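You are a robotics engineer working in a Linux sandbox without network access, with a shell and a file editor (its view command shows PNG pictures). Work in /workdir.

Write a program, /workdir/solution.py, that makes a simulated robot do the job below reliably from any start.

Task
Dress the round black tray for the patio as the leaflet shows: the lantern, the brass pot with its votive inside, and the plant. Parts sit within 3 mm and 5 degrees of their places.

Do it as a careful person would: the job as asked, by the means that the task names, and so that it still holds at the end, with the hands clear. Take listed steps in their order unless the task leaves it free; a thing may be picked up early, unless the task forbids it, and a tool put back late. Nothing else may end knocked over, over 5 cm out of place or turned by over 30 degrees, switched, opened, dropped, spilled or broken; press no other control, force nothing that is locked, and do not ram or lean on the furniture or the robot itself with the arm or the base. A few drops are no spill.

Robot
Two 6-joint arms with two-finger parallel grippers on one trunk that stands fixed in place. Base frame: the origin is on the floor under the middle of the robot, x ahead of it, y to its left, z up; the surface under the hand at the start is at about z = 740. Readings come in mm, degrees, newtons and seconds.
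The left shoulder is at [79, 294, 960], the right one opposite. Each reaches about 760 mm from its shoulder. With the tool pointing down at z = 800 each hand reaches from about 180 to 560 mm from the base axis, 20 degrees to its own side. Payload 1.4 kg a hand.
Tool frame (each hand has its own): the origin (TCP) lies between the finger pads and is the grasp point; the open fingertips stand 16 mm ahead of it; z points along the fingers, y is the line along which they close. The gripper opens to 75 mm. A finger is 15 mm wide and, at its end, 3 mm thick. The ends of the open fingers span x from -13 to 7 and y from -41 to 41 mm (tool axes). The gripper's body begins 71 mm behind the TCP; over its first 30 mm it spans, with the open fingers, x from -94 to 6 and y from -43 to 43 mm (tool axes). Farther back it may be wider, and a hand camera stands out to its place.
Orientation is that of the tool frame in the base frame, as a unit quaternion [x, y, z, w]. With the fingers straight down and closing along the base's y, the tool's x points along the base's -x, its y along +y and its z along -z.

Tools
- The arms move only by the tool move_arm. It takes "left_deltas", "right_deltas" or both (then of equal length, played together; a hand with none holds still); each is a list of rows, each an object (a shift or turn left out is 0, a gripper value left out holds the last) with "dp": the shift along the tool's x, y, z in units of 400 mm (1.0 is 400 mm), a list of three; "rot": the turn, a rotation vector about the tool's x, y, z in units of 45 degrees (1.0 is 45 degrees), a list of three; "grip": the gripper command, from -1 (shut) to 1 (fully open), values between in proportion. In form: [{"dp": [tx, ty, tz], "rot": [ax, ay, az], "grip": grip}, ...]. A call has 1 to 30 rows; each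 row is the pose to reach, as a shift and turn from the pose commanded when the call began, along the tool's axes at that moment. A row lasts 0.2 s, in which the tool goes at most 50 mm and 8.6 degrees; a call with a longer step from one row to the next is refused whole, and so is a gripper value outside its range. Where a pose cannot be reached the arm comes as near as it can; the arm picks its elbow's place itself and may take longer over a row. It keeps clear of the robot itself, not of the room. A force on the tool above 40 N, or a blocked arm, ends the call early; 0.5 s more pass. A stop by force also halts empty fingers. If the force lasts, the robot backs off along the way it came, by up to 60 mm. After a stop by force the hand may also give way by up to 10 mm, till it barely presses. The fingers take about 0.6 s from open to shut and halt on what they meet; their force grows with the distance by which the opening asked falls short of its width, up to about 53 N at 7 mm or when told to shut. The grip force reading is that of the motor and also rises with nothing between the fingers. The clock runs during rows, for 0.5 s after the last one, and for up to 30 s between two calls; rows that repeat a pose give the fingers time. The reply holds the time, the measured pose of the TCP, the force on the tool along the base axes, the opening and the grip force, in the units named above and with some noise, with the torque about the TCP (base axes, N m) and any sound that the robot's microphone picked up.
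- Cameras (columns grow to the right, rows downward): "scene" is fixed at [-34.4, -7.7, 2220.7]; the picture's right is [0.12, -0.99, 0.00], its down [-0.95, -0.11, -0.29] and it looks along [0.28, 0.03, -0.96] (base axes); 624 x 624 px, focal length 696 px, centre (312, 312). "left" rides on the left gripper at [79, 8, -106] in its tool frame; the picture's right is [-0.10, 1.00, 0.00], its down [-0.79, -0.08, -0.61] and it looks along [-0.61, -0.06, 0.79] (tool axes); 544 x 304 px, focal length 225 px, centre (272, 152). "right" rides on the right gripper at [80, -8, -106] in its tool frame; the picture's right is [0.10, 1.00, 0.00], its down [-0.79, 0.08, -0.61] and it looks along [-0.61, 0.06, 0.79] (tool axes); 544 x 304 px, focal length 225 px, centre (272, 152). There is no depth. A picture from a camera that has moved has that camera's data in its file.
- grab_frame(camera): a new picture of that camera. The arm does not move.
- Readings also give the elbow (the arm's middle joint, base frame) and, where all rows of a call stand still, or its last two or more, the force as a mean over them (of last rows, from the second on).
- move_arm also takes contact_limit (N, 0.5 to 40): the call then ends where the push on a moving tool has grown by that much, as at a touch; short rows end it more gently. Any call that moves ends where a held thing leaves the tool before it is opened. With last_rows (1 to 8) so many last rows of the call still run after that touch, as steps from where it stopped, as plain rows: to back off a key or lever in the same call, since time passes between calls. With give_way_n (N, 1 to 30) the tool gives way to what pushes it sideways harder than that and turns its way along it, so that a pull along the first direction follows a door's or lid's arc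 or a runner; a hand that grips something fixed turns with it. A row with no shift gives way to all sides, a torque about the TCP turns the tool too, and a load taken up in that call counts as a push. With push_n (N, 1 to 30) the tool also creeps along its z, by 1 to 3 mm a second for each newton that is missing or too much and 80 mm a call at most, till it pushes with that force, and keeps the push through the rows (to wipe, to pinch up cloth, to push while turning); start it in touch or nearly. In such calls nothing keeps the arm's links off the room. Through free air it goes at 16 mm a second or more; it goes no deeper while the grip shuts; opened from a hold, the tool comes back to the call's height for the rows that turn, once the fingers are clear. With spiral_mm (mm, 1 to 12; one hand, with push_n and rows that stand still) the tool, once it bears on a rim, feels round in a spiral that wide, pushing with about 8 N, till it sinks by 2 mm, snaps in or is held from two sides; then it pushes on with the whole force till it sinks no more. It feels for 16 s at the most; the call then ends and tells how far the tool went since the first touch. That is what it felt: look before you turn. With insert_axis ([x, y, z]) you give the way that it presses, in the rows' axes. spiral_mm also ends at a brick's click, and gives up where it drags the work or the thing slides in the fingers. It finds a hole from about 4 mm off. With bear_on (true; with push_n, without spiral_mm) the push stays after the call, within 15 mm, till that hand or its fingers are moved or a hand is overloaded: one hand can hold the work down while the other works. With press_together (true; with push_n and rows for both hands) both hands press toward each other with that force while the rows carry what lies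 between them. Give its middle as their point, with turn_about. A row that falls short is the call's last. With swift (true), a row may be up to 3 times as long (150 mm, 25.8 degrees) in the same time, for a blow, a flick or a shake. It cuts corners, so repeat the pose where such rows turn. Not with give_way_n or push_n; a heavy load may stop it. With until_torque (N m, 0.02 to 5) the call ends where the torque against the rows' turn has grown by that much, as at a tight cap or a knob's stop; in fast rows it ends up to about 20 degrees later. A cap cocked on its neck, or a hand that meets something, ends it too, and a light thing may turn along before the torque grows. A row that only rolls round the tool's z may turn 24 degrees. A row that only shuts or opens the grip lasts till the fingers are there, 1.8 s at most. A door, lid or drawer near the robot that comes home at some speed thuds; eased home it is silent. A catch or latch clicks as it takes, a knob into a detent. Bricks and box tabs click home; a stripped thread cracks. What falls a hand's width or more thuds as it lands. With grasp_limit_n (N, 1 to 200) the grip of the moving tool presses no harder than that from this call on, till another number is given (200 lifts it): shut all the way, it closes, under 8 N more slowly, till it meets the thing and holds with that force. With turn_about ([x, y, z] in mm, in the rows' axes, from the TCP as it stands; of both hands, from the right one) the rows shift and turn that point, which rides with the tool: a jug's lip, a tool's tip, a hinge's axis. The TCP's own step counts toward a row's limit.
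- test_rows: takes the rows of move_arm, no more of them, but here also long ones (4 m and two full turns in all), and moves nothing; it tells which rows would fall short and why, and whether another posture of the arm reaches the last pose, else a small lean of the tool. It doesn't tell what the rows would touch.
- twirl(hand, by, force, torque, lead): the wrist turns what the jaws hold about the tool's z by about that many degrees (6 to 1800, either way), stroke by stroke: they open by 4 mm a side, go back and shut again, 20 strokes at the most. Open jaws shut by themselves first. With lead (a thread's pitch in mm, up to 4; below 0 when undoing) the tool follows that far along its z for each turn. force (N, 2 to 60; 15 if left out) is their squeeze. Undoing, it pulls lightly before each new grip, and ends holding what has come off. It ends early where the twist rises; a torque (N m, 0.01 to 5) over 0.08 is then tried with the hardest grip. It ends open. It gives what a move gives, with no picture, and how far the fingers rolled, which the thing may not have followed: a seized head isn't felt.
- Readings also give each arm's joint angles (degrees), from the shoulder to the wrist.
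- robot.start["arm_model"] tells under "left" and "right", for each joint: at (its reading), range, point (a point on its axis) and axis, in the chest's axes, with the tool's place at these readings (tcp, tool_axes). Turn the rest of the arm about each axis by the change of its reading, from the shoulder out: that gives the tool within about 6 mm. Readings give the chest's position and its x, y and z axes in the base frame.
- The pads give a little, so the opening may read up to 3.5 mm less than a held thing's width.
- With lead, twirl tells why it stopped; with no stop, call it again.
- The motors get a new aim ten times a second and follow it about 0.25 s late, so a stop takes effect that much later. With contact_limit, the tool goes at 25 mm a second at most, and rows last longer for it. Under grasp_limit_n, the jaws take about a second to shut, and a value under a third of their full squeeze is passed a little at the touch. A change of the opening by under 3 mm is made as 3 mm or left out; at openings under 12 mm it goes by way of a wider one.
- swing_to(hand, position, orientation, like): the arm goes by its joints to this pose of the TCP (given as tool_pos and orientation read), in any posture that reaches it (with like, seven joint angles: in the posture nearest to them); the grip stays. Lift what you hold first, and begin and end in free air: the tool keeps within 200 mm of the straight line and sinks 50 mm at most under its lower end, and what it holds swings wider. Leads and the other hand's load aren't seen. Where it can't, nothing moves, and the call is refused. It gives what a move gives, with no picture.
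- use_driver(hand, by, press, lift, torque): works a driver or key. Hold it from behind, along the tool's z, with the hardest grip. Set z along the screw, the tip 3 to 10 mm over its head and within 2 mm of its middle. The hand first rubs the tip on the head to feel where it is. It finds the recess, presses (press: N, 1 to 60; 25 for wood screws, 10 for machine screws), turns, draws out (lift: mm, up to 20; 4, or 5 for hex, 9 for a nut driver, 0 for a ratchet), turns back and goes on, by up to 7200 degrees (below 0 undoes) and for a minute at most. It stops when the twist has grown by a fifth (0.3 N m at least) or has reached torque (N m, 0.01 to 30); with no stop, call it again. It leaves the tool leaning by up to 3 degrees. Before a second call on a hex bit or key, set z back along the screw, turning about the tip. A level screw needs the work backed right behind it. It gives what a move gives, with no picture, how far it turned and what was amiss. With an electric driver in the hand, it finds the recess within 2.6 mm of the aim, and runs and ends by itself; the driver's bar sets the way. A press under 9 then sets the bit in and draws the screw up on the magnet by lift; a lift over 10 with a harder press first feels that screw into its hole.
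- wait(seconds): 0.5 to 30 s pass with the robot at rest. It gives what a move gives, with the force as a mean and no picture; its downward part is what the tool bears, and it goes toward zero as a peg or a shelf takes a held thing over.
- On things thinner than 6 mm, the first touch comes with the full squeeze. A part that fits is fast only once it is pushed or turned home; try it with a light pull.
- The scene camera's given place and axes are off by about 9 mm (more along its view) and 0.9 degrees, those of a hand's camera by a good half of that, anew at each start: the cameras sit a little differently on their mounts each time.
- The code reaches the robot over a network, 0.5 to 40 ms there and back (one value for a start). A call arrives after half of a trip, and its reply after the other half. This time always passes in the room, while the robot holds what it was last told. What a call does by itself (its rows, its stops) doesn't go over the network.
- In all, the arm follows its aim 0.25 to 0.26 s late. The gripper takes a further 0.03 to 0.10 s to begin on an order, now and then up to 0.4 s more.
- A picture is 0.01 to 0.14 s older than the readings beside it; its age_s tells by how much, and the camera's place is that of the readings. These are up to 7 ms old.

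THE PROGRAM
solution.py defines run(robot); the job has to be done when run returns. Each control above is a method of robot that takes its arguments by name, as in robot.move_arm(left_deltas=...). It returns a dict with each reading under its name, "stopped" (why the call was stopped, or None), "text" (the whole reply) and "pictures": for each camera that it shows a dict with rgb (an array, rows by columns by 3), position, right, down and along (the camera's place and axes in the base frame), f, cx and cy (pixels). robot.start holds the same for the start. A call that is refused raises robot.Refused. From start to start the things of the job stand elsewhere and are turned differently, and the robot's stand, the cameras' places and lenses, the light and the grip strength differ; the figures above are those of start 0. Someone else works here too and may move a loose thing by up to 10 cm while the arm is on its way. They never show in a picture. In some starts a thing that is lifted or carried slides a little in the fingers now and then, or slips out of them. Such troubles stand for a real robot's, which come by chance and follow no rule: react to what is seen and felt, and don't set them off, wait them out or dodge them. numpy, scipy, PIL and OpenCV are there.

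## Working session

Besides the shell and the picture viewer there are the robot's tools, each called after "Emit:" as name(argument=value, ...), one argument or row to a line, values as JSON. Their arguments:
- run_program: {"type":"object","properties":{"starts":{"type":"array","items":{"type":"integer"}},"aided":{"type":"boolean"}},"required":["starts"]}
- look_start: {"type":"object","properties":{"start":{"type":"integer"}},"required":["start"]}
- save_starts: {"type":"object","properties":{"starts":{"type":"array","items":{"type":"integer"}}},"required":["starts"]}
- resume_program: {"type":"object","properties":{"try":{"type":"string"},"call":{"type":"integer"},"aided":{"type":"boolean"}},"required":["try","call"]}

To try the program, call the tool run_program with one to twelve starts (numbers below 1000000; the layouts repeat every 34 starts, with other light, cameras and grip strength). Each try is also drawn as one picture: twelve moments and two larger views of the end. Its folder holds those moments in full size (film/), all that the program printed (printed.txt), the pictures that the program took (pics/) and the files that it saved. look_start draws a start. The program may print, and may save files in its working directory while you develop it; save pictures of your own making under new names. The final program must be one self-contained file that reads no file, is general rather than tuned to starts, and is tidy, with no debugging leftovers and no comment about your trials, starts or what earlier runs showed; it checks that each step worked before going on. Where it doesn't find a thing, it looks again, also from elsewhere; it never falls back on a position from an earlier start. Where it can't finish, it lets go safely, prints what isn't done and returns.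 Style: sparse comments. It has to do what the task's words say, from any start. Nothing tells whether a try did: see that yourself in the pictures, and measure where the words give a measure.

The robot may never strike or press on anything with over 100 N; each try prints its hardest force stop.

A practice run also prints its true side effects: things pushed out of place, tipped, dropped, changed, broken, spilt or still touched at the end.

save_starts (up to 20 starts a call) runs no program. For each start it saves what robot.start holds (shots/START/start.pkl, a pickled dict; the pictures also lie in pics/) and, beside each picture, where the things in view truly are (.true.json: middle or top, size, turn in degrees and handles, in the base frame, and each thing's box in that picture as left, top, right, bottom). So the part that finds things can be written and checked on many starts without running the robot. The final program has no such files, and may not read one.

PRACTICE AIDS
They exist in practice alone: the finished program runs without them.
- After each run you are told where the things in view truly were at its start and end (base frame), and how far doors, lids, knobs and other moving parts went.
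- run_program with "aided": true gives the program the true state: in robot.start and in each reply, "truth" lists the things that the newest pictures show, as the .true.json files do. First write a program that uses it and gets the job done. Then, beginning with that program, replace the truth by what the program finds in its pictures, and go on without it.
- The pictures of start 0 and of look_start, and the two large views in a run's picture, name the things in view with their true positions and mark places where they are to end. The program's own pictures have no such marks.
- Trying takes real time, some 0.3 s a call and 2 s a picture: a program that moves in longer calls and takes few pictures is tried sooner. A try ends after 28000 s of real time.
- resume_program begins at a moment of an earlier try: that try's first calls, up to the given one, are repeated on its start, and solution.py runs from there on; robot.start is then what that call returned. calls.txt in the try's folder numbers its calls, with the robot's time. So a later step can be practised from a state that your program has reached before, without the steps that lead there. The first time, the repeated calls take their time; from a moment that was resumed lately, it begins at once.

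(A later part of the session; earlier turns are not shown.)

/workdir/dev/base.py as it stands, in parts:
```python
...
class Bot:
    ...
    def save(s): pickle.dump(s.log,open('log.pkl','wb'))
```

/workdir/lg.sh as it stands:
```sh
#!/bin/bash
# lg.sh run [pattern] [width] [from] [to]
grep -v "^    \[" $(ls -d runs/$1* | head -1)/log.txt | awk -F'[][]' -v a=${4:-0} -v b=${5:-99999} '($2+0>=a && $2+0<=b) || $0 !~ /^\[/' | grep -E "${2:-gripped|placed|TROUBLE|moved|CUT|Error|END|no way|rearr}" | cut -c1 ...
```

```bash
cd /workdir; ./lg.sh 034_start329 "." 220 800 900 | head -90; cat src/g_hands.py
```

```text
[800] look 344 right plar:235/91 potd:82/49 leat:33/100 pott:19/68 slee:26/46 sprg:14/100
[800]      | planter true [470 -23 794] t0 y-90 err [11.4  5.1 -1.1] t0.1
[800] nudge -3.5 [-3.42 -0.46 -0.87]
[802] look 345 right plar:238/89 potd:82/46 leat:32/100 pott:18/72 slee:26/38 sprg:14/100
[802]      | planter true [470 -23 794] t0 y-90 err [11.4  5.1 -1.1] t0.1
[802] nudge 0.2 [-0.85  0.29 -1.81]
[804] look 346 right plar:237/89 potd:80/48 leat:32/100 pott:17/94 slee:26/50 sprg:14/86
[804]      | planter true [470 -23 794] t0 y-90 err [11.4  5.  -1.1] t0.1
[804] nudge 0.2 [0.39 0.07 0.66]
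[806] look 347 left plar:142/92 tray:44/91 potd:128/91 leat:17/100 land:32/91 lane:16/100 slee:51/37
[806]      | planter true [470 -23 794] t0 y-90 err [11.4  5.1 -1.1] t0.1 | sprig true [446   2 858] t0 y95 err [10.8  4.4 -0.5] t0.0
[807] leafy [0.7  0.   0.62 0.  ]
[807] placed sprig
[807] choose sprig None inf pitch None
[810] look 348 right sprg:20/95
[810]      | sprig true [ 782 -288  763] t90 y43 err [11.5  5.2 -1.2] t90.1
[810] leafy [0.93 0.89 0.   0.  ]
[812] look 349 right sprg:21/95
[812]      | sprig true [ 782 -288  763] t90 y43 err [11.8  5.3 -1.3] t90.2
[812] leafy [0.93 0.89 0.   0.  ]
[812] rearrange 6.83 37 True
[814] look 350 right 
[814]      | sprig true [ 782 -288  763] t90 y43 err [11.8  5.3 -1.3] t90.2
[814] leafy [0.93 0.88 0.   0.4 ]
[816] look 351 right 
[816]      | sprig true [ 782 -288  763] t90 y43 err [11.8  5.3 -1.3] t90.2
[816] leafy [0.85 0.76 0.14 0.4 ]
[818] look 352 right 
[818]      | sprig true [ 782 -288  763] t90 y43 err [11.8  5.3 -1.3] t90.2
[818] leafy [0.75 0.83 0.14 0.81]
[818] at grasp [ 6.33 -0.48  4.85  0.23 -1.28 -0.48]
[820] look 353 right 
[820]      | sprig true [ 782 -288  763] t90 y43 err [11.8  5.3 -1.3] t90.2
[820] leafy [0.8  0.69 0.21 0.82]
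[820] at grasp [ 1.56 -1.22  2.44 -0.06 -0.33 -0.3 ]
[825] gripped sprig 0.0
[826] look 354 right 
[826]      | sprig true [ 817 -292  762] t90 y50 err [-7.1 18.7  2.3] t92.7
[826] TROUBLE Trouble('the sprig is not in the fingers')
[828] choose sprig None inf pitch None
[830] look 355 right sprg:34/71
[830]      | sprig true [ 817 -292  762] t90 y50 err [-5.3 13.5  5.7] t97.5
[832] look 356 right sprg:34/82
[832]      | sprig true [ 817 -292  762] t90 y50 err [-4.  13.6  5.3] t97.4
[832] rearrange 19.41 None False
[832] choose sprig None inf pitch None
[834] look 357 right sprg:36/83
[834]      | sprig true [ 817 -292  762] t90 y50 err [-3.7 13.8  5.3] t97.4
[836] look 358 right sprg:34/74
[836]      | sprig true [ 817 -292  762] t90 y50 err [-3.4 13.9  5.5] t97.6
[836] choose sprig None inf pitch None
[836] TROUBLE Trouble('no sprig is within reach')
[836] choose sprig None inf pitch None
[838] look 359 right sprg:34/88
[838]      | sprig true [ 817 -292  762] t90 y50 err [-3.9 14.1  5.5] t97.5
[840] look 360 right sprg:36/78
[840]      | sprig true [ 817 -292  762] t90 y50 err [-3.9 14.5  6.1] t98.0
[840] choose sprig None inf pitch None
[840] TROUBLE Trouble('no sprig is within reach')
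[840] choose sprig None inf pitch None
[842] look 361 right sprg:36/72
[842]      | sprig true [ 817 -292  762] t90 y50 err [-3.9 14.5  6.3] t98.1
[844] look 362 right sprg:36/81
[844]      | sprig true [ 817 -292  762] t90 y50 err [-3.8 14.5  6.4] t98.1
[844] choose sprig None inf pitch None
[844] TROUBLE Trouble('no sprig is within reach')
[844] choose sprig None inf pitch None
[846] look 363 right sprg:36/81
[846]      | sprig true [ 817 -292  762] t90 y50 err [-3.3 14.3  6.2] t98.0
[848] look 364 right sprg:36/69
[848]      | sprig true [ 817 -292  762] t90 y50 err [-3.3 14.1  6.1] t97.9
[848] choose sprig None inf pitch None
[848] TROUBLE Trouble('no sprig is within reach')
[848] choose sprig None inf pitch None
[850] look 365 right sprg:36/81
[850]      | sprig true [ 817 -292  762] t90 y50 err [-3.3 14.3  6.4] t98.0
[852] look 366 right sprg:36/83
[852]      | sprig true [ 817 -292  762] t90 y50 err [-3.2 14.4  6.3] t98.0
[852] choose sprig None inf pitch None
[852] TROUBLE Trouble('no sprig is within reach')
[852] choose sprig None inf pitch None
[854] look 367 right sprg:34/82
[854]      | sprig true [ 817 -292  762] t90 y50 err [-3.  14.3  6.3] t97.9
[856] look 368 right sprg:36/67
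[856]      | sprig true [ 817 -292  762] t90 y50 err [-3.1 14.1  6.1] t97.8
[856] choose sprig None inf pitch None
[856] TROUBLE Trouble('no sprig is within reach')
[856] choose sprig None inf pitch None
[858] look 369 right sprg:36/81
[858]      | sprig true [ 817 -292  762] t90 y50 err [-3.  14.2  6.3] t97.9


# ---------------------------------------------------------------- handling

AROUND = spin(Z, np.arange(0, 360, 10) * RAD)


class Hold:
    """A way to hold a thing: tool poses in its frame, each with a cost, to be turned about its axis."""

    def __init__(self, grasps, width, depth, newtons, least=None, spare=26):
        self.grasps, self.width, self.depth, self.newtons = grasps, width, depth, newtons
        self.least, self.opening = least or max(width - 6, 1), min(width + spare, OPEN)


def upright_hold(wall, width, tips, top, newtons):
    """By a wall of this radius, or with 0 across the middle, from the height of the tips up to the top."""
    grasps = []
    for pitch, side in itertools.product(np.array([-35, -25, -15, 0, 8, 16, 24, 32, 40, 48]) * RAD, (1, -1) if wall else (0,)):
        T = spin(Y, np.pi - pitch)
        pad = carry(T, subdivide(FINGER[:7] * [1, 0, 1], 1))
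        lift = tips - pad[:, Z].min()
        inside = pad[pad[:, Z] + lift < top, X]
        middle = (inside.min() + inside.max()) / 2 if wall else carry(T, np.array([[-1., 0, 7]]))[0, X]
        across = side * (wall - np.ptp(inside) ** 2 / 16 / wall) if wall else 0
        grasps.append((shift(-middle, across, lift) @ T, ((pitch - 13 * RAD) / (30 * RAD)) ** 2))
    return Hold(grasps, width, top - tips, newtons)


def slanted(height, slant, deep=6):
    """A grasp across the axis, with the fingers at this angle to it."""
    return shift(z=height) @ spin(Y, np.pi - slant * RAD) @ shift(1, 0, -deep)


def lying_hold(height, width, newtons):
    slants = 42, 48, 54, 62, 75, 90, 110, 126, 135
    return Hold([(slanted(height, side * slant, 7), 0) for slant in slants for side in (1, -1)], width, 30, newtons, spare=22)


HOLDS = {'planter': upright_hold(53.7, 5.2, 80.5, 97, 200), 'pot': upright_hold(50.5, 4, 38, 61.5, 200),
         'sleeve': upright_hold(51.1, 5.8, 124, 149.5, 200), 'lantern base': upright_hold(0, 56.4, 10.5, 27.5, 35),
         'votive': upright_hold(0, 40, 21, 43.5, 20), 'candle': upright_hold(0, 46, 52, 90, 25),
         'pot lid': upright_hold(0, 16, 29, 44.5, 35), 'lantern lid': upright_hold(0, 22, 27.5, 42.5, 35),
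         'sprig': Hold([(slanted(70 + slant / 3, slant), (slant - 48) / 16) for slant in (48, 55, 62, 69, 76)], 37, 34, 8, 27, 27)}
BY_LEAVES = Hold([(slanted(height + 6 * (slant < 50), side * slant), abs(slant - 90) / 40 + abs(height - 100) / 4)
                  for height in (100, 112) for slant in (90, 70, 110, 56, 130, 48, 42, 37, 141) for side in (1, -1)], 37, 34, 8, 27, 27)
BY_STEM = Hold([(slanted(max(height - less, 9), side * slant, 8), 1 + abs(slant - 90) / 40 + less / 15) for less in (0, 18, 37)
                for height, slant in ((32, 90), (42, 108), (22, 72), (46, 122), (14, 55), (46, 134), (12, 45), (46, 145), (10, 36), (46, 157))
                if less < height for side in (1, -1)], 7, 16, 15, 2, 22)
ASKEW = Hold([(slanted(height, side * slant, deep) @ spin(Z, skew * RAD), 12 + abs(skew) / 15 + deep / 3)
              for height, slant, deep in ((112, 80, 3), (112, 62, 3), (112, 50, 3), (115, 38, 3), (121, 34, 8), (121, 44, 8))
              for side in (1, -1) for skew in range(-50, 51, 20)], 37, 30, 8, 22, 38)
TURNING = {'sprig': (BY_LEAVES, BY_STEM, ASKEW), 'votive': [lying_hold(24, 40, 20)], 'candle': [lying_hold(50, 46, 25)]}


class Seat:
    """Where a part belongs: on its host, so far down inside a rim, and to be brought in from so high.

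    root: the seat on the tray that it stands over.
    """

    def __init__(self, host, offset, depth=0., clear=0., root=None, leeway=1.):
        self.host, self.offset, self.depth, self.hover = host, np.array(offset), depth, max(clear + 14, depth + 32)
        self.root, self.leeway = root or self, leeway + .3 * bool(depth)

    def spot(self):
        return self.host.spot() + (self.host.pose()[:3, :3] @ self.offset if self.host.name == 'planter' else self.offset)

    def target(self):
        """The spot to aim at: within its play, toward where the plan has it."""
        off = (self.root.spot() - self.spot()) * [1, 1, 0]
        return self.spot() + off / max(1.4, norm(off))

    def holds(self, sprig):
        return sprig.T is not None and norm(sprig.spot() - self.spot()) < 6 and sprig.tilt() < 10 * RAD

    def miss(self, thing):
        """How far a thing is beside and above its seat."""
        off = thing.spot() - self.spot()
        dbg('over', thing.name, off, thing.tilt() / RAD)
        return norm(off[:2]), off[Z]


class Hands(Planner):
    """Picking parts up and setting them down."""

    def __init__(self, robot):
        super().__init__(robot)
        self.seats, self.placed = {}, {}

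    def stack(self, seat):
        """The parts that have been placed over the same spot of the tray, from the bottom up."""
        return [thing for thing, its in self.placed.items() if its.root is seat.root]

    def sighted(self, view, thing, least=.5):
        fit = view.fits.get(thing)
        if thing in self.sprigs and (not fit or fit.count < 28):
            return self.leafy(view, thing)
        return bool(fit and fit.match > least)

    @staticmethod
    def backed(tools, way, up=UP):
        """Tool poses drawn back this far, as near to a direction as the plane of the fingers allows."""
        across = tools[..., :3, 1]
        return pose(tools[..., :3, :3], tools[..., :3, 3] + way * unit(up - across * (across @ up)[..., None]))

    @staticmethod
    def way_in(thing):
        """The direction that the fingers come from: along the axis of a thing that is held by its wall."""
        return UP if thing.name in TURNING else thing.pose()[:3, 2]

    def headroom(self, thing):
        """How far a part has to rise to come out of its seat, if it is in there."""
        seat = self.seats.get(thing.name)
        if not (seat and seat.depth and seat.host.T is not None):
            return 0
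        off = thing.spot() - seat.spot()
        return np.clip(seat.hover - off[Z], 0, seat.hover) if norm(off[:2]) < 30 else 0

    def stand_cost(self, arm, tools, rise, opening, thing, up=UP, extra=0., limit=None):
        """How awkward it is to come down to each of these tool poses. After setbacks, chance has a say.

        With a limit, only the best pose is sought, and only if it costs less than that.
        """
        q = arm.solve(self.backed(tools, np.array([0, rise / 2, rise])[:, None, None], up))
        least = np.where(within(q, 2 * RAD).all(0) & (tools[:, Z, Z] < .1), self.strain(q[0]) + .7 * self.strain(q[2]), np.inf)
        least += extra + .7 * min(self.setbacks, 3) * (self.random.random(len(least)) + self.random.random())
        order, cost = np.argsort(least)[:np.isfinite(least).sum()], np.full(len(least), np.inf)
        order = order[(carry(tools[order], hand_dots(opening))[..., Z] - HAND_RADII).min(1) > TABLE]
        for k in np.split(order, range(40, len(order), 40)) if len(order) else ():
            if limit is not None and least[k[0]] + .2 > min(limit, cost.min()):
                break
            room = self.clearance(arm, q[:, k], opening, [thing], TABLE, True).min(0)
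            cost[k] = least[k] + np.where(room > 1.5, np.maximum(1 - room / 20, 0) ** 2 * 5, np.inf)
        return cost

    def take_cost(self, arm, thing, hold, grasp, limit=None):
        """How awkward a grasp is from each side, counting also what would hide the thing from the camera."""
        tools, rise = thing.pose() @ AROUND @ grasp, max(hold.depth + 25, self.headroom(thing))
        sight = carry(tools, np.outer([.25, .4, .55, .7, .85], arm.lens()[:3, 3]))
        hidden = np.min([shape.distance(carry(inverse(T), sight)) for shape, T in self.bodies([thing])], (0, 2)) < 3
        return self.stand_cost(arm, tools, rise, hold.opening, thing, self.way_in(thing), 4. * hidden, limit)

    def seat_cost(self, arm, thing, seat, grasp):
        hold = HOLDS[thing.name]
        tools = shift(*seat.spot()) @ AROUND @ grasp
        return tools, self.stand_cost(arm, tools, max(seat.hover, hold.depth + 12), hold.width + 10, thing)

    def choose(self, thing, seat, arms):
        """The cost, arm and grasp of the best way to take a thing that also suits its seat, if it has one."""
        hold, options = HOLDS[thing.name], [(np.inf, None, None)]
        for arm, (grasp, dislike) in itertools.product(arms, hold.grasps):
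            cost = self.take_cost(arm, thing, hold, grasp) + dislike
            if seat and np.isfinite(cost).any():
                leaving = self.seat_cost(arm, thing, seat, grasp)[1]
                cost += 1.5 * (np.tile(leaving.reshape(4, -1).min(0), 4) if thing is self.planter else leaving.min())
            options.append((cost.min(), arm, AROUND[cost.argmin()] @ grasp))
        cost, arm, grasp = min(options, key=lambda option: option[0])
        dbg('choose', thing.name, arm and arm.name, cost, 'pitch', arm and np.arccos(-grasp[2, 2]) / RAD)
        return cost, arm, grasp

    def way_out(self, arm):
        """The shift that takes the gripped thing off its place: straight up, unless something hangs over it."""
        if arm.held not in self.sprigs or arm.held.tilt() < 45 * RAD:
            return UP * (45 if arm.held in self.sprigs else max(self.headroom(arm.held), 24))
        ways = np.vstack([[0, 0, 30], circle(75, 8, np.arange(0, 360, 20) * RAD)])
        q = np.nan_to_num([arm.solve(shift(*share * ways.T) @ arm.tool()) for share in (.2, .4, .6, .8, 1)])
        room = np.where(within(q).all(0), self.clearance(arm, q, floor=TABLE - 30), -99)
        return ways[0 if room[-1, 0] > min(8, room[0, 0] + 5) else np.argmax(np.minimum(room, 25).mean(0) + room.min(0))]

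    def take(self, arm, thing, hold, grasp):
        """Grips a thing and lifts it, making sure at each stage that it is still there."""
        start, up = thing.pose(), self.way_in(thing)
        socketed = thing in self.sprigs and thing.tilt() < 8 * RAD

        def goal():
            return (upright(thing.pose()) if socketed else thing.pose()) @ grasp

        def confirm(least):
            if not self.sighted(self.look(arm, thing), thing, least - .03 * self.setbacks) or norm(thing.spot() - start[:3, 3]) > 20:
                thing.missed += 1
                raise Trouble(f'the {thing.name} is not where it was')

        self.park(self.other(arm))
        self.go(arm, arm.solve(self.backed(goal(), hold.depth + 25, up)), hold.opening)
        arm.hold = hold
        for way in (hold.depth + 4, 0):
            confirm(.45)
            arm.glide(self.backed(goal(), way, up), 3.)
        thing.shaded = True
        for allowed in (1.5, 2.5, 3.5, 5) if socketed else (4, 6, 12 if hold is ASKEW else 7):
            confirm(.35)
            dbg('at grasp', gap(arm.tool(), goal()) / sigmas(1, 1))
            if norm(gap(arm.tool(), goal())[:3]) < allowed:
                break
            arm.glide(goal(), touching=True)
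        else:
            raise Trouble(f'the fingers are not around the {thing.name}')
        arm.grip(0, hold.newtons)
        dbg('gripped', thing.name, arm.width)
        tool = arm.tool()
        skew = np.cross(tool[:3, 1], thing.T[:3, 2]) * (tool[:3, 1] @ thing.T[:3, 2]) * (hold is ASKEW or socketed)
        thing.nudge(lever((thing.spot() - tool[:3, 3]) * (not socketed)) @ np.r_[0, 0, 0, skew])
        thing.loosen((2, 2, .7), np.array([1.5, 1.5, 3]) + abs(skew) / RAD / 3, tool[:3, 3])
        self.look(arm, thing)
        if not arm.grips():
            raise Trouble(f'the {thing.name} is not in the fingers')
        thing.hand_to(arm)
        arm.glide(shift(*self.way_out(arm)) @ arm.tool(), 3., touching=True)
        self.check_load(arm, .6, 2)
        dbg('lifted', thing.name, arm.width, gap(thing.T, inverse(grasp)) / sigmas(1, 1))

    def check_load(self, arm, mm, degrees, *others, eye=None):
        """Looks how the held thing lies in the fingers now."""
        thing = arm.held
        thing.loosen((mm, mm, mm + .5), degrees)
        self.look(eye or arm, *others, thing)
        if not arm.grips() or thing.missed > 1:
            raise Trouble(f'the {thing.name} has slipped')
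        for other in others:
            if other.missed > 1:
                raise Trouble(f'the {other.name} is not where it was')

    def aim(self, arm, tool, spot):
        """The tool pose near this one in which the held thing stands upright on a spot."""
        R = upright(tool @ arm.held.T)[:3, :3]
        if arm.held is self.planter:
            R = turn([0, 0, -wrap(np.arctan2(R[1, 0], R[0, 0]), np.pi / 2)]) @ R
        return pose(R, spot) @ inverse(arm.held.T)

    def approaches(self, arm, seat):
        """Tool poses for setting the held thing down, the best first."""
        tools, cost = self.seat_cost(arm, arm.held, seat, inverse(arm.held.T))
        cost += .1 * np.nan_to_num(abs(arm.solve(tools) - arm.q)[:, 5])
        if arm.held is self.planter and seat.leeway < 5:
            cost[np.arange(len(cost)) % 9 > 0] = np.inf
        if not np.isfinite(cost).any():
            raise Trouble(f'the {arm.held.name} cannot be brought to its place')
        return tools[np.argsort(cost)[:np.isfinite(cost).sum()]]

    def second_opinion(self, arm, seat):
        """Has the other hand look at the held part from the side."""
        watcher = self.other(arm)
        try:
            self.view_from(watcher, arm.held.spot() + [0, 0, 5], 190 + arm.held.shape.height / 2, 55, row=80, through=[arm.held])
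        except Trouble:
            return
        self.check_load(arm, 1.5, 2, seat.host, eye=watcher)
        seat.miss(arm.held)  # dbg
        self.park(watcher)

    def lower(self, arm, seat):
        """Brings the held part down on its seat, again and again until it sits right.

        The aim learns from misses: in the air (drift), on the seat's rim (shy) and inside it (lead).
        """
        thing, tool = arm.held, self.approaches(arm, seat)[0]
        drift, shy, lead = np.zeros((3, 3))

        def move(height):
            above = thing.spot()[Z] - seat.spot()[Z]
            touching = min(height, above) < seat.depth + 1.5
            if touching and height > max(above, seat.depth):
                arm.glide(shift(z=height + 3 - above) @ arm.tool(), touching=True)
            spot = seat.target() - drift - (shy if height > 0 else lead)
            arm.glide(self.aim(arm, tool, spot + [0, 0, height]), touching=height < seat.depth + 1.5)
            for other in self.stack(seat) if touching else ():
                other.loosen((.8, .8, 0))
            self.check_load(arm, .2, .5, seat.host)
            seat.miss(thing)  # dbg
            off = thing.spot() - seat.target() + shy * (height > 0)
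            if height > seat.depth or not seat.depth:
                drift[:2] = np.clip(drift[:2] + .35 * np.clip(off[:2], -2, 2), -2.5, 2.5)
            elif off[Z] > seat.depth - 2.5:
                shy[:2] = np.clip(shy[:2] + .7 * off[:2] / max(norm(off[:2]), 1), -1.3, 1.3)
            elif height < 0:
                lead[:2] = np.clip(lead[:2] + .55 * np.clip(off[:2], -2, 2), -1.6, 1.6)
            dbg('aim', drift[:2], shy[:2], lead[:2], level=2)
            return norm(off[:2]), off[Z]

        self.go(arm, arm.solve(shift(z=seat.hover) @ tool))
        self.check_load(arm, .3, .7, seat.host)
        for attempt in range(8):
            if seat.depth and attempt in ((0, 2, 4) if thing.name == 'pot lid' else (1, 3)):
                move(seat.hover)
                self.second_opinion(arm, seat)
            if attempt == 0 or seat.depth:
                move(seat.depth + 16)
            for more in (0, .3, .6, .9) if seat.depth else (1.5, 3):
                if move(seat.depth + 6)[0] < 1 + more:
                    break
            if seat.depth > 12 and move(seat.depth - 6)[1] > seat.depth - 2.5:
                continue
            beside, above = move(-1.5)
            if above > 1.5 and beside < seat.leeway:
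                beside, above = move(-3)
            if beside < seat.leeway + .1 * attempt and above < 3 and thing.tilt() < 3 * RAD:
                return
        raise Trouble(f'the {thing.name} does not go into its place')

    def let_go(self, arm):
        """Opens the fingers and draws them clear."""
        thing, hold = arm.held, arm.hold
        if thing:
            thing.hand_to(None)
        arm.grip(min(hold.width + 13, OPEN) if thing else hold.opening)
        if thing:
            thing.loosen(1.5, 1.5)
        arm.hold = None
        arm.glide(self.backed(arm.tool(), hold.depth + 12, self.way_in(thing) if thing else UP), 4.)

    def sink(self, arm):
        """Lowers the held thing straight down, as far as there is room."""
        tools = shift(z=-np.arange(0, 240, 1.5)) @ arm.tool()
        q = arm.solve(tools)
        free = within(q, -RAD) & (self.clearance(arm, np.nan_to_num(q)) > -1)
        arm.glide(tools[max(free.argmin() - 1, 0)], touching=True)

    def free_spots(self, arm, thing, avoid=None):
        """Places on the table where a part has room to stand, the best first."""
        x, y = grid(np.arange(-60, 260, 40.), arm.side * np.arange(230, 480, 40.))
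        spots = self.tray.spot() + np.c_[x, y, 0 * x]
        room = np.min([shape.distance(carry(inverse(T), spots + [0, 0, 10])) for shape, T in self.solids([thing])], 0) - thing.shape.radius
        worth = np.minimum(room, 70) - .05 * norm(spots - thing.spot(), axis=1)
        if avoid:
            worth += .3 * np.minimum(norm(spots - avoid.spot(), axis=1), 300)
        order = np.argsort(-worth)
        return spots[order[room[order] > 12]]

    def set_aside(self, arm, avoid=None):
        """Stands the held part on a free stretch of the table. False if the arm cannot."""
        for spot in self.free_spots(arm, arm.held, avoid):
            seat = Seat(self.tray, spot - self.tray.spot(), leeway=10)
            if self.seat_cost(arm, arm.held, seat, inverse(arm.held.T))[1].min() < 9 + min(self.setbacks, 3):
                tool = self.approaches(arm, seat)[0]
                self.go(arm, arm.solve(self.aim(arm, tool, spot + [0, 0, 25])))
                self.check_load(arm, .5, 1)
                arm.glide(self.aim(arm, tool, spot - [0, 0, 2]), touching=True)
                thing = arm.held
                self.let_go(arm)
                self.rest(thing, self.tray, seat.spot, 100.)
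                self.look(arm, thing)
                return True
        return False

    def beds(self, arm, thing):
        """Free places on the table to lay a thing, those from which it is easily set upright first, and their costs."""
        x, y, heading = grid(np.arange(-120, 200, 40.), arm.side * np.arange(210, 460, 40.), np.arange(0, 360, 20) * RAD)
        beds = shift(*(self.tray.spot() + np.c_[x, y, 0 * x]).T) @ spin(Z, heading) @ thing.shape.on_side
        skin = carry(beds, thing.shape.skin)
        room = np.min([shape.distance(carry(inverse(T), skin)).min(1) for shape, T in self.solids([thing])], 0)
        beds, room = beds[room > 15], room[room > 15]
        grasp = HOLDS['sprig'].grasps[1][0] if thing in self.sprigs else TURNING.get(thing.name, [HOLDS[thing.name]])[0].grasps[2][0]
        cost = np.minimum(self.stand_cost(arm, beds @ grasp, 60, OPEN, thing), 10) + 3 * np.maximum(1 - room / 50, 0)
        return beds[np.argsort(cost)], np.sort(cost)

    def laying(self, arm, thing, hold, grasp, beds, costs, limit):
        """The cost and tool pose of the best way to lay a thing down with this grasp, or to let it go just over the table."""
        tools = (beds[:, None] @ AROUND[::2] @ grasp).reshape(-1, 4, 4)
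        extra = costs.repeat(len(AROUND) // 2) + 4 * tools[:, Z, Y] ** 2
        for lift in 0, 10:
            cost = self.stand_cost(arm, shift(z=lift) @ tools, hold.depth + 20, hold.width + 14, thing, extra=extra + lift / 3, limit=limit)
            if np.isfinite(cost).any():
                return cost.min(), shift(z=lift) @ tools[cost.argmin()]
        return np.inf, None

    def rearrangement(self, arm, thing):
        """The cost, hold and grasp of the best way to stand a part up, or to lay a thing out better, or at least nearer."""
        beds, costs = self.beds(arm, thing)
        upright = (shift(*self.free_spots(arm, thing)[:24].T)[:, None] @ AROUND[::2]).reshape(-1, 4, 4)
        best = np.inf, None, None
        for hold in TURNING.get(thing.name, [HOLDS[thing.name]]):
            for grasp, dislike in hold.grasps:
                taking = self.take_cost(arm, thing, hold, grasp, best[0] - dislike) + dislike
                left = best[0] - taking.min() if np.isfinite(taking).any() else 0
                if left > 0:
                    putting = min(self.laying(arm, thing, hold, grasp, beds[:60], costs[:60], min(left, 12))[0], 12)
                    if thing not in self.sprigs:
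                        putting = self.stand_cost(arm, upright @ grasp, 40, hold.opening, thing, limit=8).min(initial=putting + 8)
                    if putting < left:
                        best = taking.min() + putting, hold, AROUND[taking.argmin()] @ grasp
        return best

    def lay_down(self, arm):
        """Lays the held thing on a free stretch of the table."""
        thing, grasp = arm.held, inverse(arm.held.T)
        grasp = spin(Z, -np.arctan2(-grasp[X, Y], grasp[Y, Y])) @ grasp
        beds, costs = self.beds(arm, thing)
        tool = self.laying(arm, thing, arm.hold, grasp, beds[:400], costs[:400], np.inf)[1]
        if tool is None:
            raise Trouble(f'there is no free place for the {thing.name}')
        swings = arm.hold is BY_STEM  # the leaves may sink, and must not catch on anything
        self.go(arm, arm.solve(shift(z=25) @ tool), level=TABLE + 150 * swings)
        self.check_load(arm, 1, 2)
        self.sink(arm)
        self.let_go(arm)
        thing.loosen((8, 8, 3), (2, 2, 3))
        self.look(arm, thing)

    def put_down(self, arm, avoid=None):
        if self.headroom(arm.held) > 10:
            arm.glide(shift(z=self.headroom(arm.held)) @ arm.tool(), 3., touching=True)
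        if arm.held not in self.sprigs and self.set_aside(arm, avoid):
            return
        if arm.held.name not in TURNING:
            raise Trouble(f'there is no free place for the {arm.held.name}')
        self.lay_down(arm)
```

```bash
cd /workdir && cat src/i_job.py
```

```text
# ---------------------------------------------------------------- the job

FLOOR = 5.
PLAN = (7.7, -84.7), (-76.7, 35.8), (69.9, 48.3)  # the leaflet's plant, pot and lantern, from the tray's middle
SWEEP = (660, 110, 30), (630, 380, 25), (440, 440, 5), (430, 240, 5), (270, 360, 0)
SPRIG_SWEEP = (340, -380, 38), (200, -490, 20), (120, -270, 15), (-20, -400, 5), (-90, -520, 0)
SEARCH_ORDER = 'leaflet', 'planter', 'sleeve', 'pot', 'lantern base', 'lantern lid', 'pot lid', 'candle', 'votive', 'block'


class Job(Gardener):
    """The leaflet's steps, each checked and tried again if it went wrong."""

    def __init__(self, robot):
        super().__init__(robot)
        tray, pot, base, sleeve = (self.parts[name] for name in ('tray', 'pot', 'lantern base', 'sleeve'))
        self.redos_left = 4
        right, front, back = (Seat(tray, (x, y, FLOOR)) for x, y in PLAN)
        self.seats = {'planter': right, 'pot': front, 'lantern base': back,
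                      'votive': Seat(pot, (0, 0, 5), 7.5, 57, front), 'candle': Seat(base, (0, 0, 7), 20.5, 0, back),
                      'sleeve': Seat(base, (0, 0, 7), 8.5, 90, back),
                      'pot lid': Seat(pot, (0, 0, 54.7), 7, 0, front), 'lantern lid': Seat(sleeve, (0, 0, 142.7), 7, 0, back)}

    def survey(self, arm, spots, distance=400, lowest=None, bearing=None):
        """Pictures of spots of the table, leaving out those that the camera cannot get to."""
        views = []
        for x, y, slant in spots:
            try:
                self.view_from(arm, np.array([x, y, TABLE]), distance, slant, row=78, bearing=bearing,
                               lowest=lowest or (940 if x < 500 else 990), through=self.known())
                views.append(self.look(arm))
            except Trouble as trouble:
                dbg('skipped view', x, y, trouble)
        return views

    def sweep(self, arm, jitter=0.):
        """Pictures of an arm's side of the table."""
        self.park(self.other(arm))
        spots = np.array(SWEEP) * [1, arm.side, 1] + [0, 40, 0]
        return self.survey(arm, spots + self.random.normal(size=spots.shape) * [jitter, jitter, 0], 400 - jitter)

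    def calibrate(self, arm):
        """Looks at the tray from several sides."""
        self.park(self.other(arm))
        views = []
        for slant, twist in (20, 0), (10, 55), (28, -50), (5, -20), (35, 20), (15, 80):
            spot = np.array([400, 45 + 40 * arm.side, TABLE]) if self.tray.T is None else self.tray.spot()
            self.view_from(arm, spot, 370, slant, twist=twist * arm.side * RAD, row=95, lowest=975, through=self.known())
            views.append(self.look(arm, *[self.tray] * (self.tray.T is not None)))
            if self.tray.T is None:
                self.find(self.tray, views[-1:])
            if sum(self.sighted(view, self.tray) for view in views) == 3:
                self.learn_wood(views)
                return views
        self.tray.T = None
        raise Trouble('the tray was not found')

    def explore(self):
        views = []
        for arm in self.arms:
            views += self.calibrate(arm)[:1] + self.sweep(arm)
        for more in (True, True, False):
            for name in SEARCH_ORDER:
                if self.parts[name].T is None:
                    self.find(self.parts[name], views)
            if all(part.T is not None for part in self.parts.values()) or not more:
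                break
            views = self.sweep(self.right, 40) + self.sweep(self.left, 40)
        if self.leaflet.T is None:
            raise Trouble('the leaflet was not found')
        self.spot_sprigs()

    def loose_sprigs(self):
        return [sprig for sprig in self.sprigs if sprig not in self.placed]

    def spot_sprigs(self):
        """Finds the loose sprigs anew, also behind the leaflet and, after setbacks, on the tray."""
        arm, jitter = self.right, 12 * min(self.setbacks, 4)
        for either in self.arms:
            self.rise(either)
        self.park(self.left)
        views = []
        for spot, slant, distance, bearing in ((100, -200), 50, 300, -100), ((70, -230), 35, 260, -135):
            x, y = (self.leaflet.T @ [*spot, 0, 1])[:2] + self.random.normal(size=2) * jitter / 2
            views += self.survey(arm, [(x, y, slant)], distance + 20, 900, bearing * RAD)
        spots = np.array(SPRIG_SWEEP + ((0, -60, 15), (-60, -200, 10)) * (self.setbacks > 1), float)
        spots[:, :2] += self.tray.spot()[:2] + self.random.normal(size=(len(spots), 2)) * jitter
        views += self.survey(arm, spots, 335, 920)
        if self.block.T is None or self.block.missed > 1:
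            self.find(self.block, views)
        self.find_sprigs(views, self.loose_sprigs())

    def nearest_arm(self, spot):
        return min(self.arms, key=lambda arm: norm((arm.shoulder - spot) * [0, 1, 0] + [0, 30, 0]))

    def rise(self, arm):
        """Lifts a hand straight up, above all that may stand where it is not expected."""
        height = TABLE + 200 - arm.tool()[Z, 3]
        if height > 0:
            self.go(arm, self.raised(arm, arm.q, height))

    def end_views(self, thing):
        """Pictures of a lying part from above and from both its ends, which tell its top from its bottom."""
        x, y, _ = thing.middle()
        arm, heading = self.nearest_arm(thing.spot()), np.arctan2(thing.T[Y, Z], thing.T[X, Z])
        self.park(self.other(arm))
        return [view for slant, end in ((45, 0), (45, np.pi), (10, 0))
                for view in self.survey(arm, [(x, y, slant)], 170 + thing.shape.height, TABLE + 60, heading + end)]

    def search(self, thing):
        """Looks for a lost part: around where it last was, then over the whole table."""
        last, thing.T = None if thing.T is None else thing.spot(), None
        seat = self.seats.get(thing.name)

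        def spotted(views, near=None):
            if seat and seat.depth and seat.host in self.placed and self.find(thing, views, seat.spot()[Z] + 2, seat.spot(), 30, lean=3):
                return True
            levels = (TABLE, near), (TABLE + FLOOR, self.tray.spot())
            if any(self.find(thing, views, *level) for level in levels):
                return True
            for z, around in levels if thing.shape.on_side is not None else ():
                if self.find(thing, views, z, around, lying=True):
                    middle = thing.middle()
                    return self.find(thing, self.end_views(thing) + views[-2:], z, middle, lying=True)
            return len(views) > 4 and self.find(thing, views, TABLE + 9, near, lean=8)

        for arm in self.arms:
            self.rise(arm)
        if last is not None:
            arm, views = self.nearest_arm(last), []
            self.park(self.other(arm))
            for dx, dy in (0, 0), (70, 70), (-70, -70), (70, -70), (-70, 70):
                views += self.survey(arm, [(last[X] + dx, last[Y] + dy, 5)], 330, 940)
                if len(views) > 1 and spotted(views, last):
                    return
        views = []
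        for arm in self.arms:
            views += self.sweep(arm, 30) + self.survey(arm, [(*self.tray.spot()[:2], 10)])
        if not spotted(views):
            raise Trouble(f'the {thing.name} was not found')

    def inspect(self, thing, distance=210, times=None):
        """Looks at a thing from close by, and finds a part again if it has gone."""
        is_sprig = thing in self.sprigs
        wanted = times or 1 + is_sprig
        for slant in 15, 32, 5, 40, 22:
            if thing.T is None or thing.missed > 1:
                if is_sprig:
                    break
                self.search(thing)
            spot = thing.middle() + UP * thing.shape.height / 2 * thing.T[Z, Z] * (not is_sprig)
            arm = self.nearest_arm(spot)
            self.park(self.other(arm))
            self.view_from(arm, spot, distance, slant, through=[thing, *self.sprigs])
            missed = thing.missed
            if self.sighted(self.look(arm, thing), thing):
                thing.missed, wanted = 0, wanted - 1
            else:
                thing.missed = max(thing.missed, missed + 1)
            if not wanted:
                return
        raise Trouble(f'the {thing.name} cannot be made out')

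    def put_aside(self, thing, avoid):
        self.inspect(thing)
        _, arm, grasp = self.choose(thing, None, self.arms)
        if not arm:
            raise Trouble(f'the {thing.name} is out of reach')
        self.take(arm, thing, HOLDS[thing.name], grasp)
        self.put_down(arm, avoid)

    def stand_up(self, thing):
        """Sets a part that has fallen over upright, after turning it on the table if need be."""
        for _ in range(3):
            if thing.tilt() < 45 * RAD:
                return
            (_, hold, grasp), arm = min(((self.rearrangement(arm, thing), arm) for arm in self.arms), key=lambda option: option[0][0])
            dbg('stand up', thing.name, arm.name, _, hold and np.arccos(-grasp[2, 2]) / RAD)
            if not hold:
                self.make_room(thing, lambda: any(self.rearrangement(arm, thing)[1] for arm in self.arms))
            else:
                self.take(arm, thing, hold, grasp)
                self.put_down(arm)
            self.inspect(thing)
        raise Trouble(f'the {thing.name} lies on its side')

    def make_room(self, thing, works):
        """Moves a neighbour without which taking a thing works, or else the thing itself, to a free place."""
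        loose = [other for other in self.known() if other.name in self.seats and other not in self.placed]
        for other in sorted(loose, key=lambda other: norm(other.spot() - thing.spot()) or np.inf):
            if other is not thing:
                T, other.T = other.T, None
                helps, other.T = norm(T[:3, 3] - thing.spot()) < 300 and works(), T
            if (other is thing or helps) and self.choose(other, None, self.arms)[1]:
                return self.put_aside(other, thing)
        raise Trouble(f'the {thing.name} is out of reach')

    def sits(self, arm, thing, seat):
        """Whether a part that has been let go shows in its place."""
        self.rest(thing, seat.host, seat.spot, 1. if seat.depth else 100.)
        views = [self.look(arm, seat.host, thing)]
        for slant in (0, 20):
            self.view_from(arm, thing.spot() + [0, 0, thing.shape.height], 300 - 50 * bool(seat.depth), slant, row=85, through=self.known())
            views.append(self.look(arm, seat.host, thing))
            if self.sighted(views[-1], thing):
                break
        seat.miss(thing)  # dbg
        off = thing.spot() - seat.target()
        twist = wrap(np.arctan2(thing.T[Y, X], thing.T[X, X]), np.pi / 2) if thing is self.planter else 0
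        return (any(self.sighted(view, thing) for view in views) and norm(off[:2]) < seat.leeway + .3 + .2 * self.setbacks
                and abs(off[Z]) < 2.5 and max(thing.tilt(), abs(twist)) < 2.5 * RAD)

    def fit_part(self, name):
        thing, seat = self.parts[name], self.seats[name]
        if seat.host.missed and not self.covered(seat.host):
            self.inspect(seat.host, 210 + seat.host.shape.radius)
        self.inspect(thing)
        self.stand_up(thing)
        if not self.choose(thing, seat, self.arms)[1]:
            self.make_room(thing, lambda: self.choose(thing, seat, self.arms)[1])
            self.inspect(thing)
        _, arm, grasp = self.choose(thing, seat, self.arms)
        if not arm:
            raise Trouble(f'the {name} is out of reach')
        self.take(arm, thing, HOLDS[name], grasp)
        self.lower(arm, seat)
        self.let_go(arm)
        if not self.sits(arm, thing, seat):
            raise Trouble(f'the {name} is not in its place')
        self.placed[thing] = seat
        dbg('placed', name, [(other.name, round(norm((other.spot() - seat.root.spot())[:2]), 1)) for other in self.stack(seat)])

    def strayed(self, thing, limit=2.8):
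        """Whether a part that has been placed is no longer where the plan has it."""
        if thing.T is None:
            return True
        off = thing.spot() - self.placed[thing].root.spot()
        return thing not in self.sprigs and (norm(off[:2]) > limit or thing.tilt() > 4 * RAD)

    def undo_strays(self):
        """Frees the first part that has strayed of what stands over it, so that it is set anew."""
        planted = len(self.loose_sprigs()) < len(self.sprigs)
        for lowest, seat in self.placed.items():
            if lowest in self.sprigs or lowest is self.planter and planted or not self.redos_left:
                continue
            if lowest.missed > 2 and not self.covered(lowest):
                self.persist(self.inspect, lowest, 260)
            if self.strayed(lowest, 2.3 if self.redos_left > 2 else 2.8):
                dbg('UNSTACK', lowest.name)
                self.redos_left -= 1
                stack = self.stack(seat)
                for thing in stack[:stack.index(lowest):-1]:
                    del self.placed[thing]
                    self.persist(self.put_aside, thing, lowest)
                del self.placed[lowest]
                return

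    def ready_sprig(self, arm, seat):
        """A sprig that lies well for planting. If none does, one is laid out anew.

        Those that stand in the block come last: pulling at them may jolt others off it.
        """
        for turns_left in (2, 1, 0):
            if any(sprig.T is None or sprig.missed for sprig in self.loose_sprigs()):
                self.spot_sprigs()
            loose = [sprig for sprig in self.loose_sprigs() if sprig.T is not None]
            if not loose:
                raise Trouble('no more sprigs were found')
            for sprig in filter(seat.holds, loose):
                return sprig
            loose = [sprig for sprig in loose if sprig.tilt() > 8 * RAD or self.setbacks > 3] or loose
            cost, sprig = min(((self.choose(sprig, seat, [arm])[0], sprig) for sprig in loose), key=lambda option: option[0])
            if cost < 15 - 4 * turns_left + self.setbacks or not turns_left:
                break
            better, other = min(((self.rearrangement(arm, sprig)[0], sprig) for sprig in loose), key=lambda option: option[0])
            if not np.isfinite(better) or better > cost + 4:
                break
            self.inspect(other)
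            _, hold, grasp = self.rearrangement(arm, other)
            dbg('rearrange', better, hold and hold.width, hold is ASKEW)
            if hold:
                self.take(arm, other, hold, grasp)
                self.lay_down(arm)
                self.inspect(other, times=1)
        return sprig

    def fit_sprig(self, seat):
        arm, views = self.right, []
        sprig = self.ready_sprig(arm, seat)
        if not seat.holds(sprig):
            self.inspect(sprig)
            grasp = self.choose(sprig, seat, [arm])[2]
            if grasp is None:
                raise Trouble('no sprig is within reach')
            self.take(arm, sprig, HOLDS['sprig'], grasp)
            views.append(self.plant(arm, seat))
        if not (self.shows_planted(sprig, views) and seat.holds(sprig)):
            sprig.missed = 1
            raise Trouble('a sprig is not in its hole')
        self.socket(sprig, seat.spot())
        self.placed[sprig] = seat
        dbg('placed sprig')

    def free_hands(self):
        """Puts down what the hands hold and draws them back."""
        for arm, gently in itertools.product(self.arms, (True, True, False)):
            try:
                if arm.held and arm.grips() and gently:
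                    self.put_down(arm)
                elif arm.hold:
                    if arm.held and arm.grips():
                        self.sink(arm)
                    if arm.held:
                        arm.held.missed = 1
                    self.let_go(arm)
            except Trouble as trouble:
                dbg('TROUBLE in recovery', trouble)

    def persist(self, step, *arguments):
        """Tries a step until it has worked."""
        for self.setbacks in range(8):
            try:
                return step(*arguments)
            except (Trouble, ValueError) as trouble:
                dbg('TROUBLE', repr(trouble), trace=not isinstance(trouble, Trouble))
                last = trouble
                self.free_hands()
        raise last

    def fit_parts(self):
        while to_do := [name for name in self.seats if self.parts[name] not in self.placed]:
            self.persist(self.fit_part, to_do[0])
            self.undo_strays()

    def fit_sprigs(self):
        for sprig in self.loose_sprigs():
            sprig.missed = 1
        for seat in self.holes():
            if all(norm(seat.spot() - taken.spot()) > 20 for taken in self.placed.values()):
                self.persist(self.fit_sprig, seat)

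    def review(self):
        """Looks over the finished tray. A sprig that does not show no longer counts as placed."""
        views = []
        for arm in self.arms:
            self.park(self.other(arm))
            self.view_from(arm, self.tray.spot() + [0, 0, 90], 300, 10, row=95, through=self.known())
            views.append(self.look(arm, self.tray, self.parts['lantern lid'], self.parts['pot lid']))
        for sprig in self.sprigs:
            if sprig in self.placed and not self.shows_planted(sprig, views):
                del self.placed[sprig]
        dbg('review', [(thing.name, round(float(norm((thing.spot() - seat.root.spot())[:2])), 1), thing.missed) for thing, seat in self.placed.items()])

    def left_over(self):
        things = [self.parts[name] for name in self.seats] + self.sprigs
        return [thing.name for thing in things if thing not in self.placed or self.strayed(thing)]

    def dress(self):
        self.persist(self.explore)
        for last_round in False, True:
            self.fit_parts()
            self.fit_sprigs()
            self.persist(self.review)
            if last_round or not self.left_over():
                return
            self.undo_strays()

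    def finish(self):
        for arm in self.arms:
            try:
                self.park(arm)
            except Trouble as trouble:
                print(f'Not parked: {trouble}.')
        missing = self.left_over()
        print(f'Not in place: {", ".join(missing)}.' if missing else 'The tray is dressed.')


def run(robot):
    job = Job(robot)
    try:
        job.dress()
    except Exception as trouble:
        dbg('TROUBLE, the last', repr(trouble), trace=True)
        print(f'Stopped: {trouble}.')
        job.free_hands()
    job.finish()
```

```bash
cd /workdir && ls runs/034_start329/v8[0-3]*; python - <<'E'
from PIL import Image
import glob
fs=[f'runs/034_start329/v{n}.jpg' for n in (810,812,814,816,818,820,826,830)]
ims=[Image.open(f) for f in fs]
w,h=ims[0].size
print(w,h)
S=Image.new('RGB',(w*2,h*4))
for i,im in enumerate(ims): S.paste(im,((i%2)*w,(i//2)*h))
S.thumbnail((1500,1700)); S.save('tmp/sheet.png')
E
sed -n 812,830p runs/034_start329/calls.txt | cut -c1-200
```

```text
runs/034_start329/v800.jpg
runs/034_start329/v802.jpg
runs/034_start329/v804.jpg
runs/034_start329/v806.jpg
runs/034_start329/v810.jpg
runs/034_start329/v812.jpg
runs/034_start329/v814.jpg
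runs/034_start329/v816.jpg
runs/034_start329/v818.jpg
runs/034_start329/v820.jpg
runs/034_start329/v826.jpg
runs/034_start329/v830.jpg
runs/034_start329/v832.jpg
runs/034_start329/v834.jpg
runs/034_start329/v836.jpg
runs/034_start329/v838.jpg
1088 608
812 1454.9 s grab_frame
813 1460.4 s move_arm
814 1460.4 s grab_frame
815 1463.0 s move_arm
816 1463.1 s grab_frame
817 1465.8 s move_arm
818 1465.8 s grab_frame
819 1467.4 s move_arm
820 1467.4 s grab_frame
821 1469.2 s move_arm
822 1470.7 s move_arm
823 1472.0 s move_arm
824 1473.1 s move_arm
825 1474.2 s move_arm
826 1474.2 s grab_frame
827 1476.0 s move_arm
828 1479.0 s move_arm
829 1483.3 s move_arm
830 1483.3 s grab_frame
```

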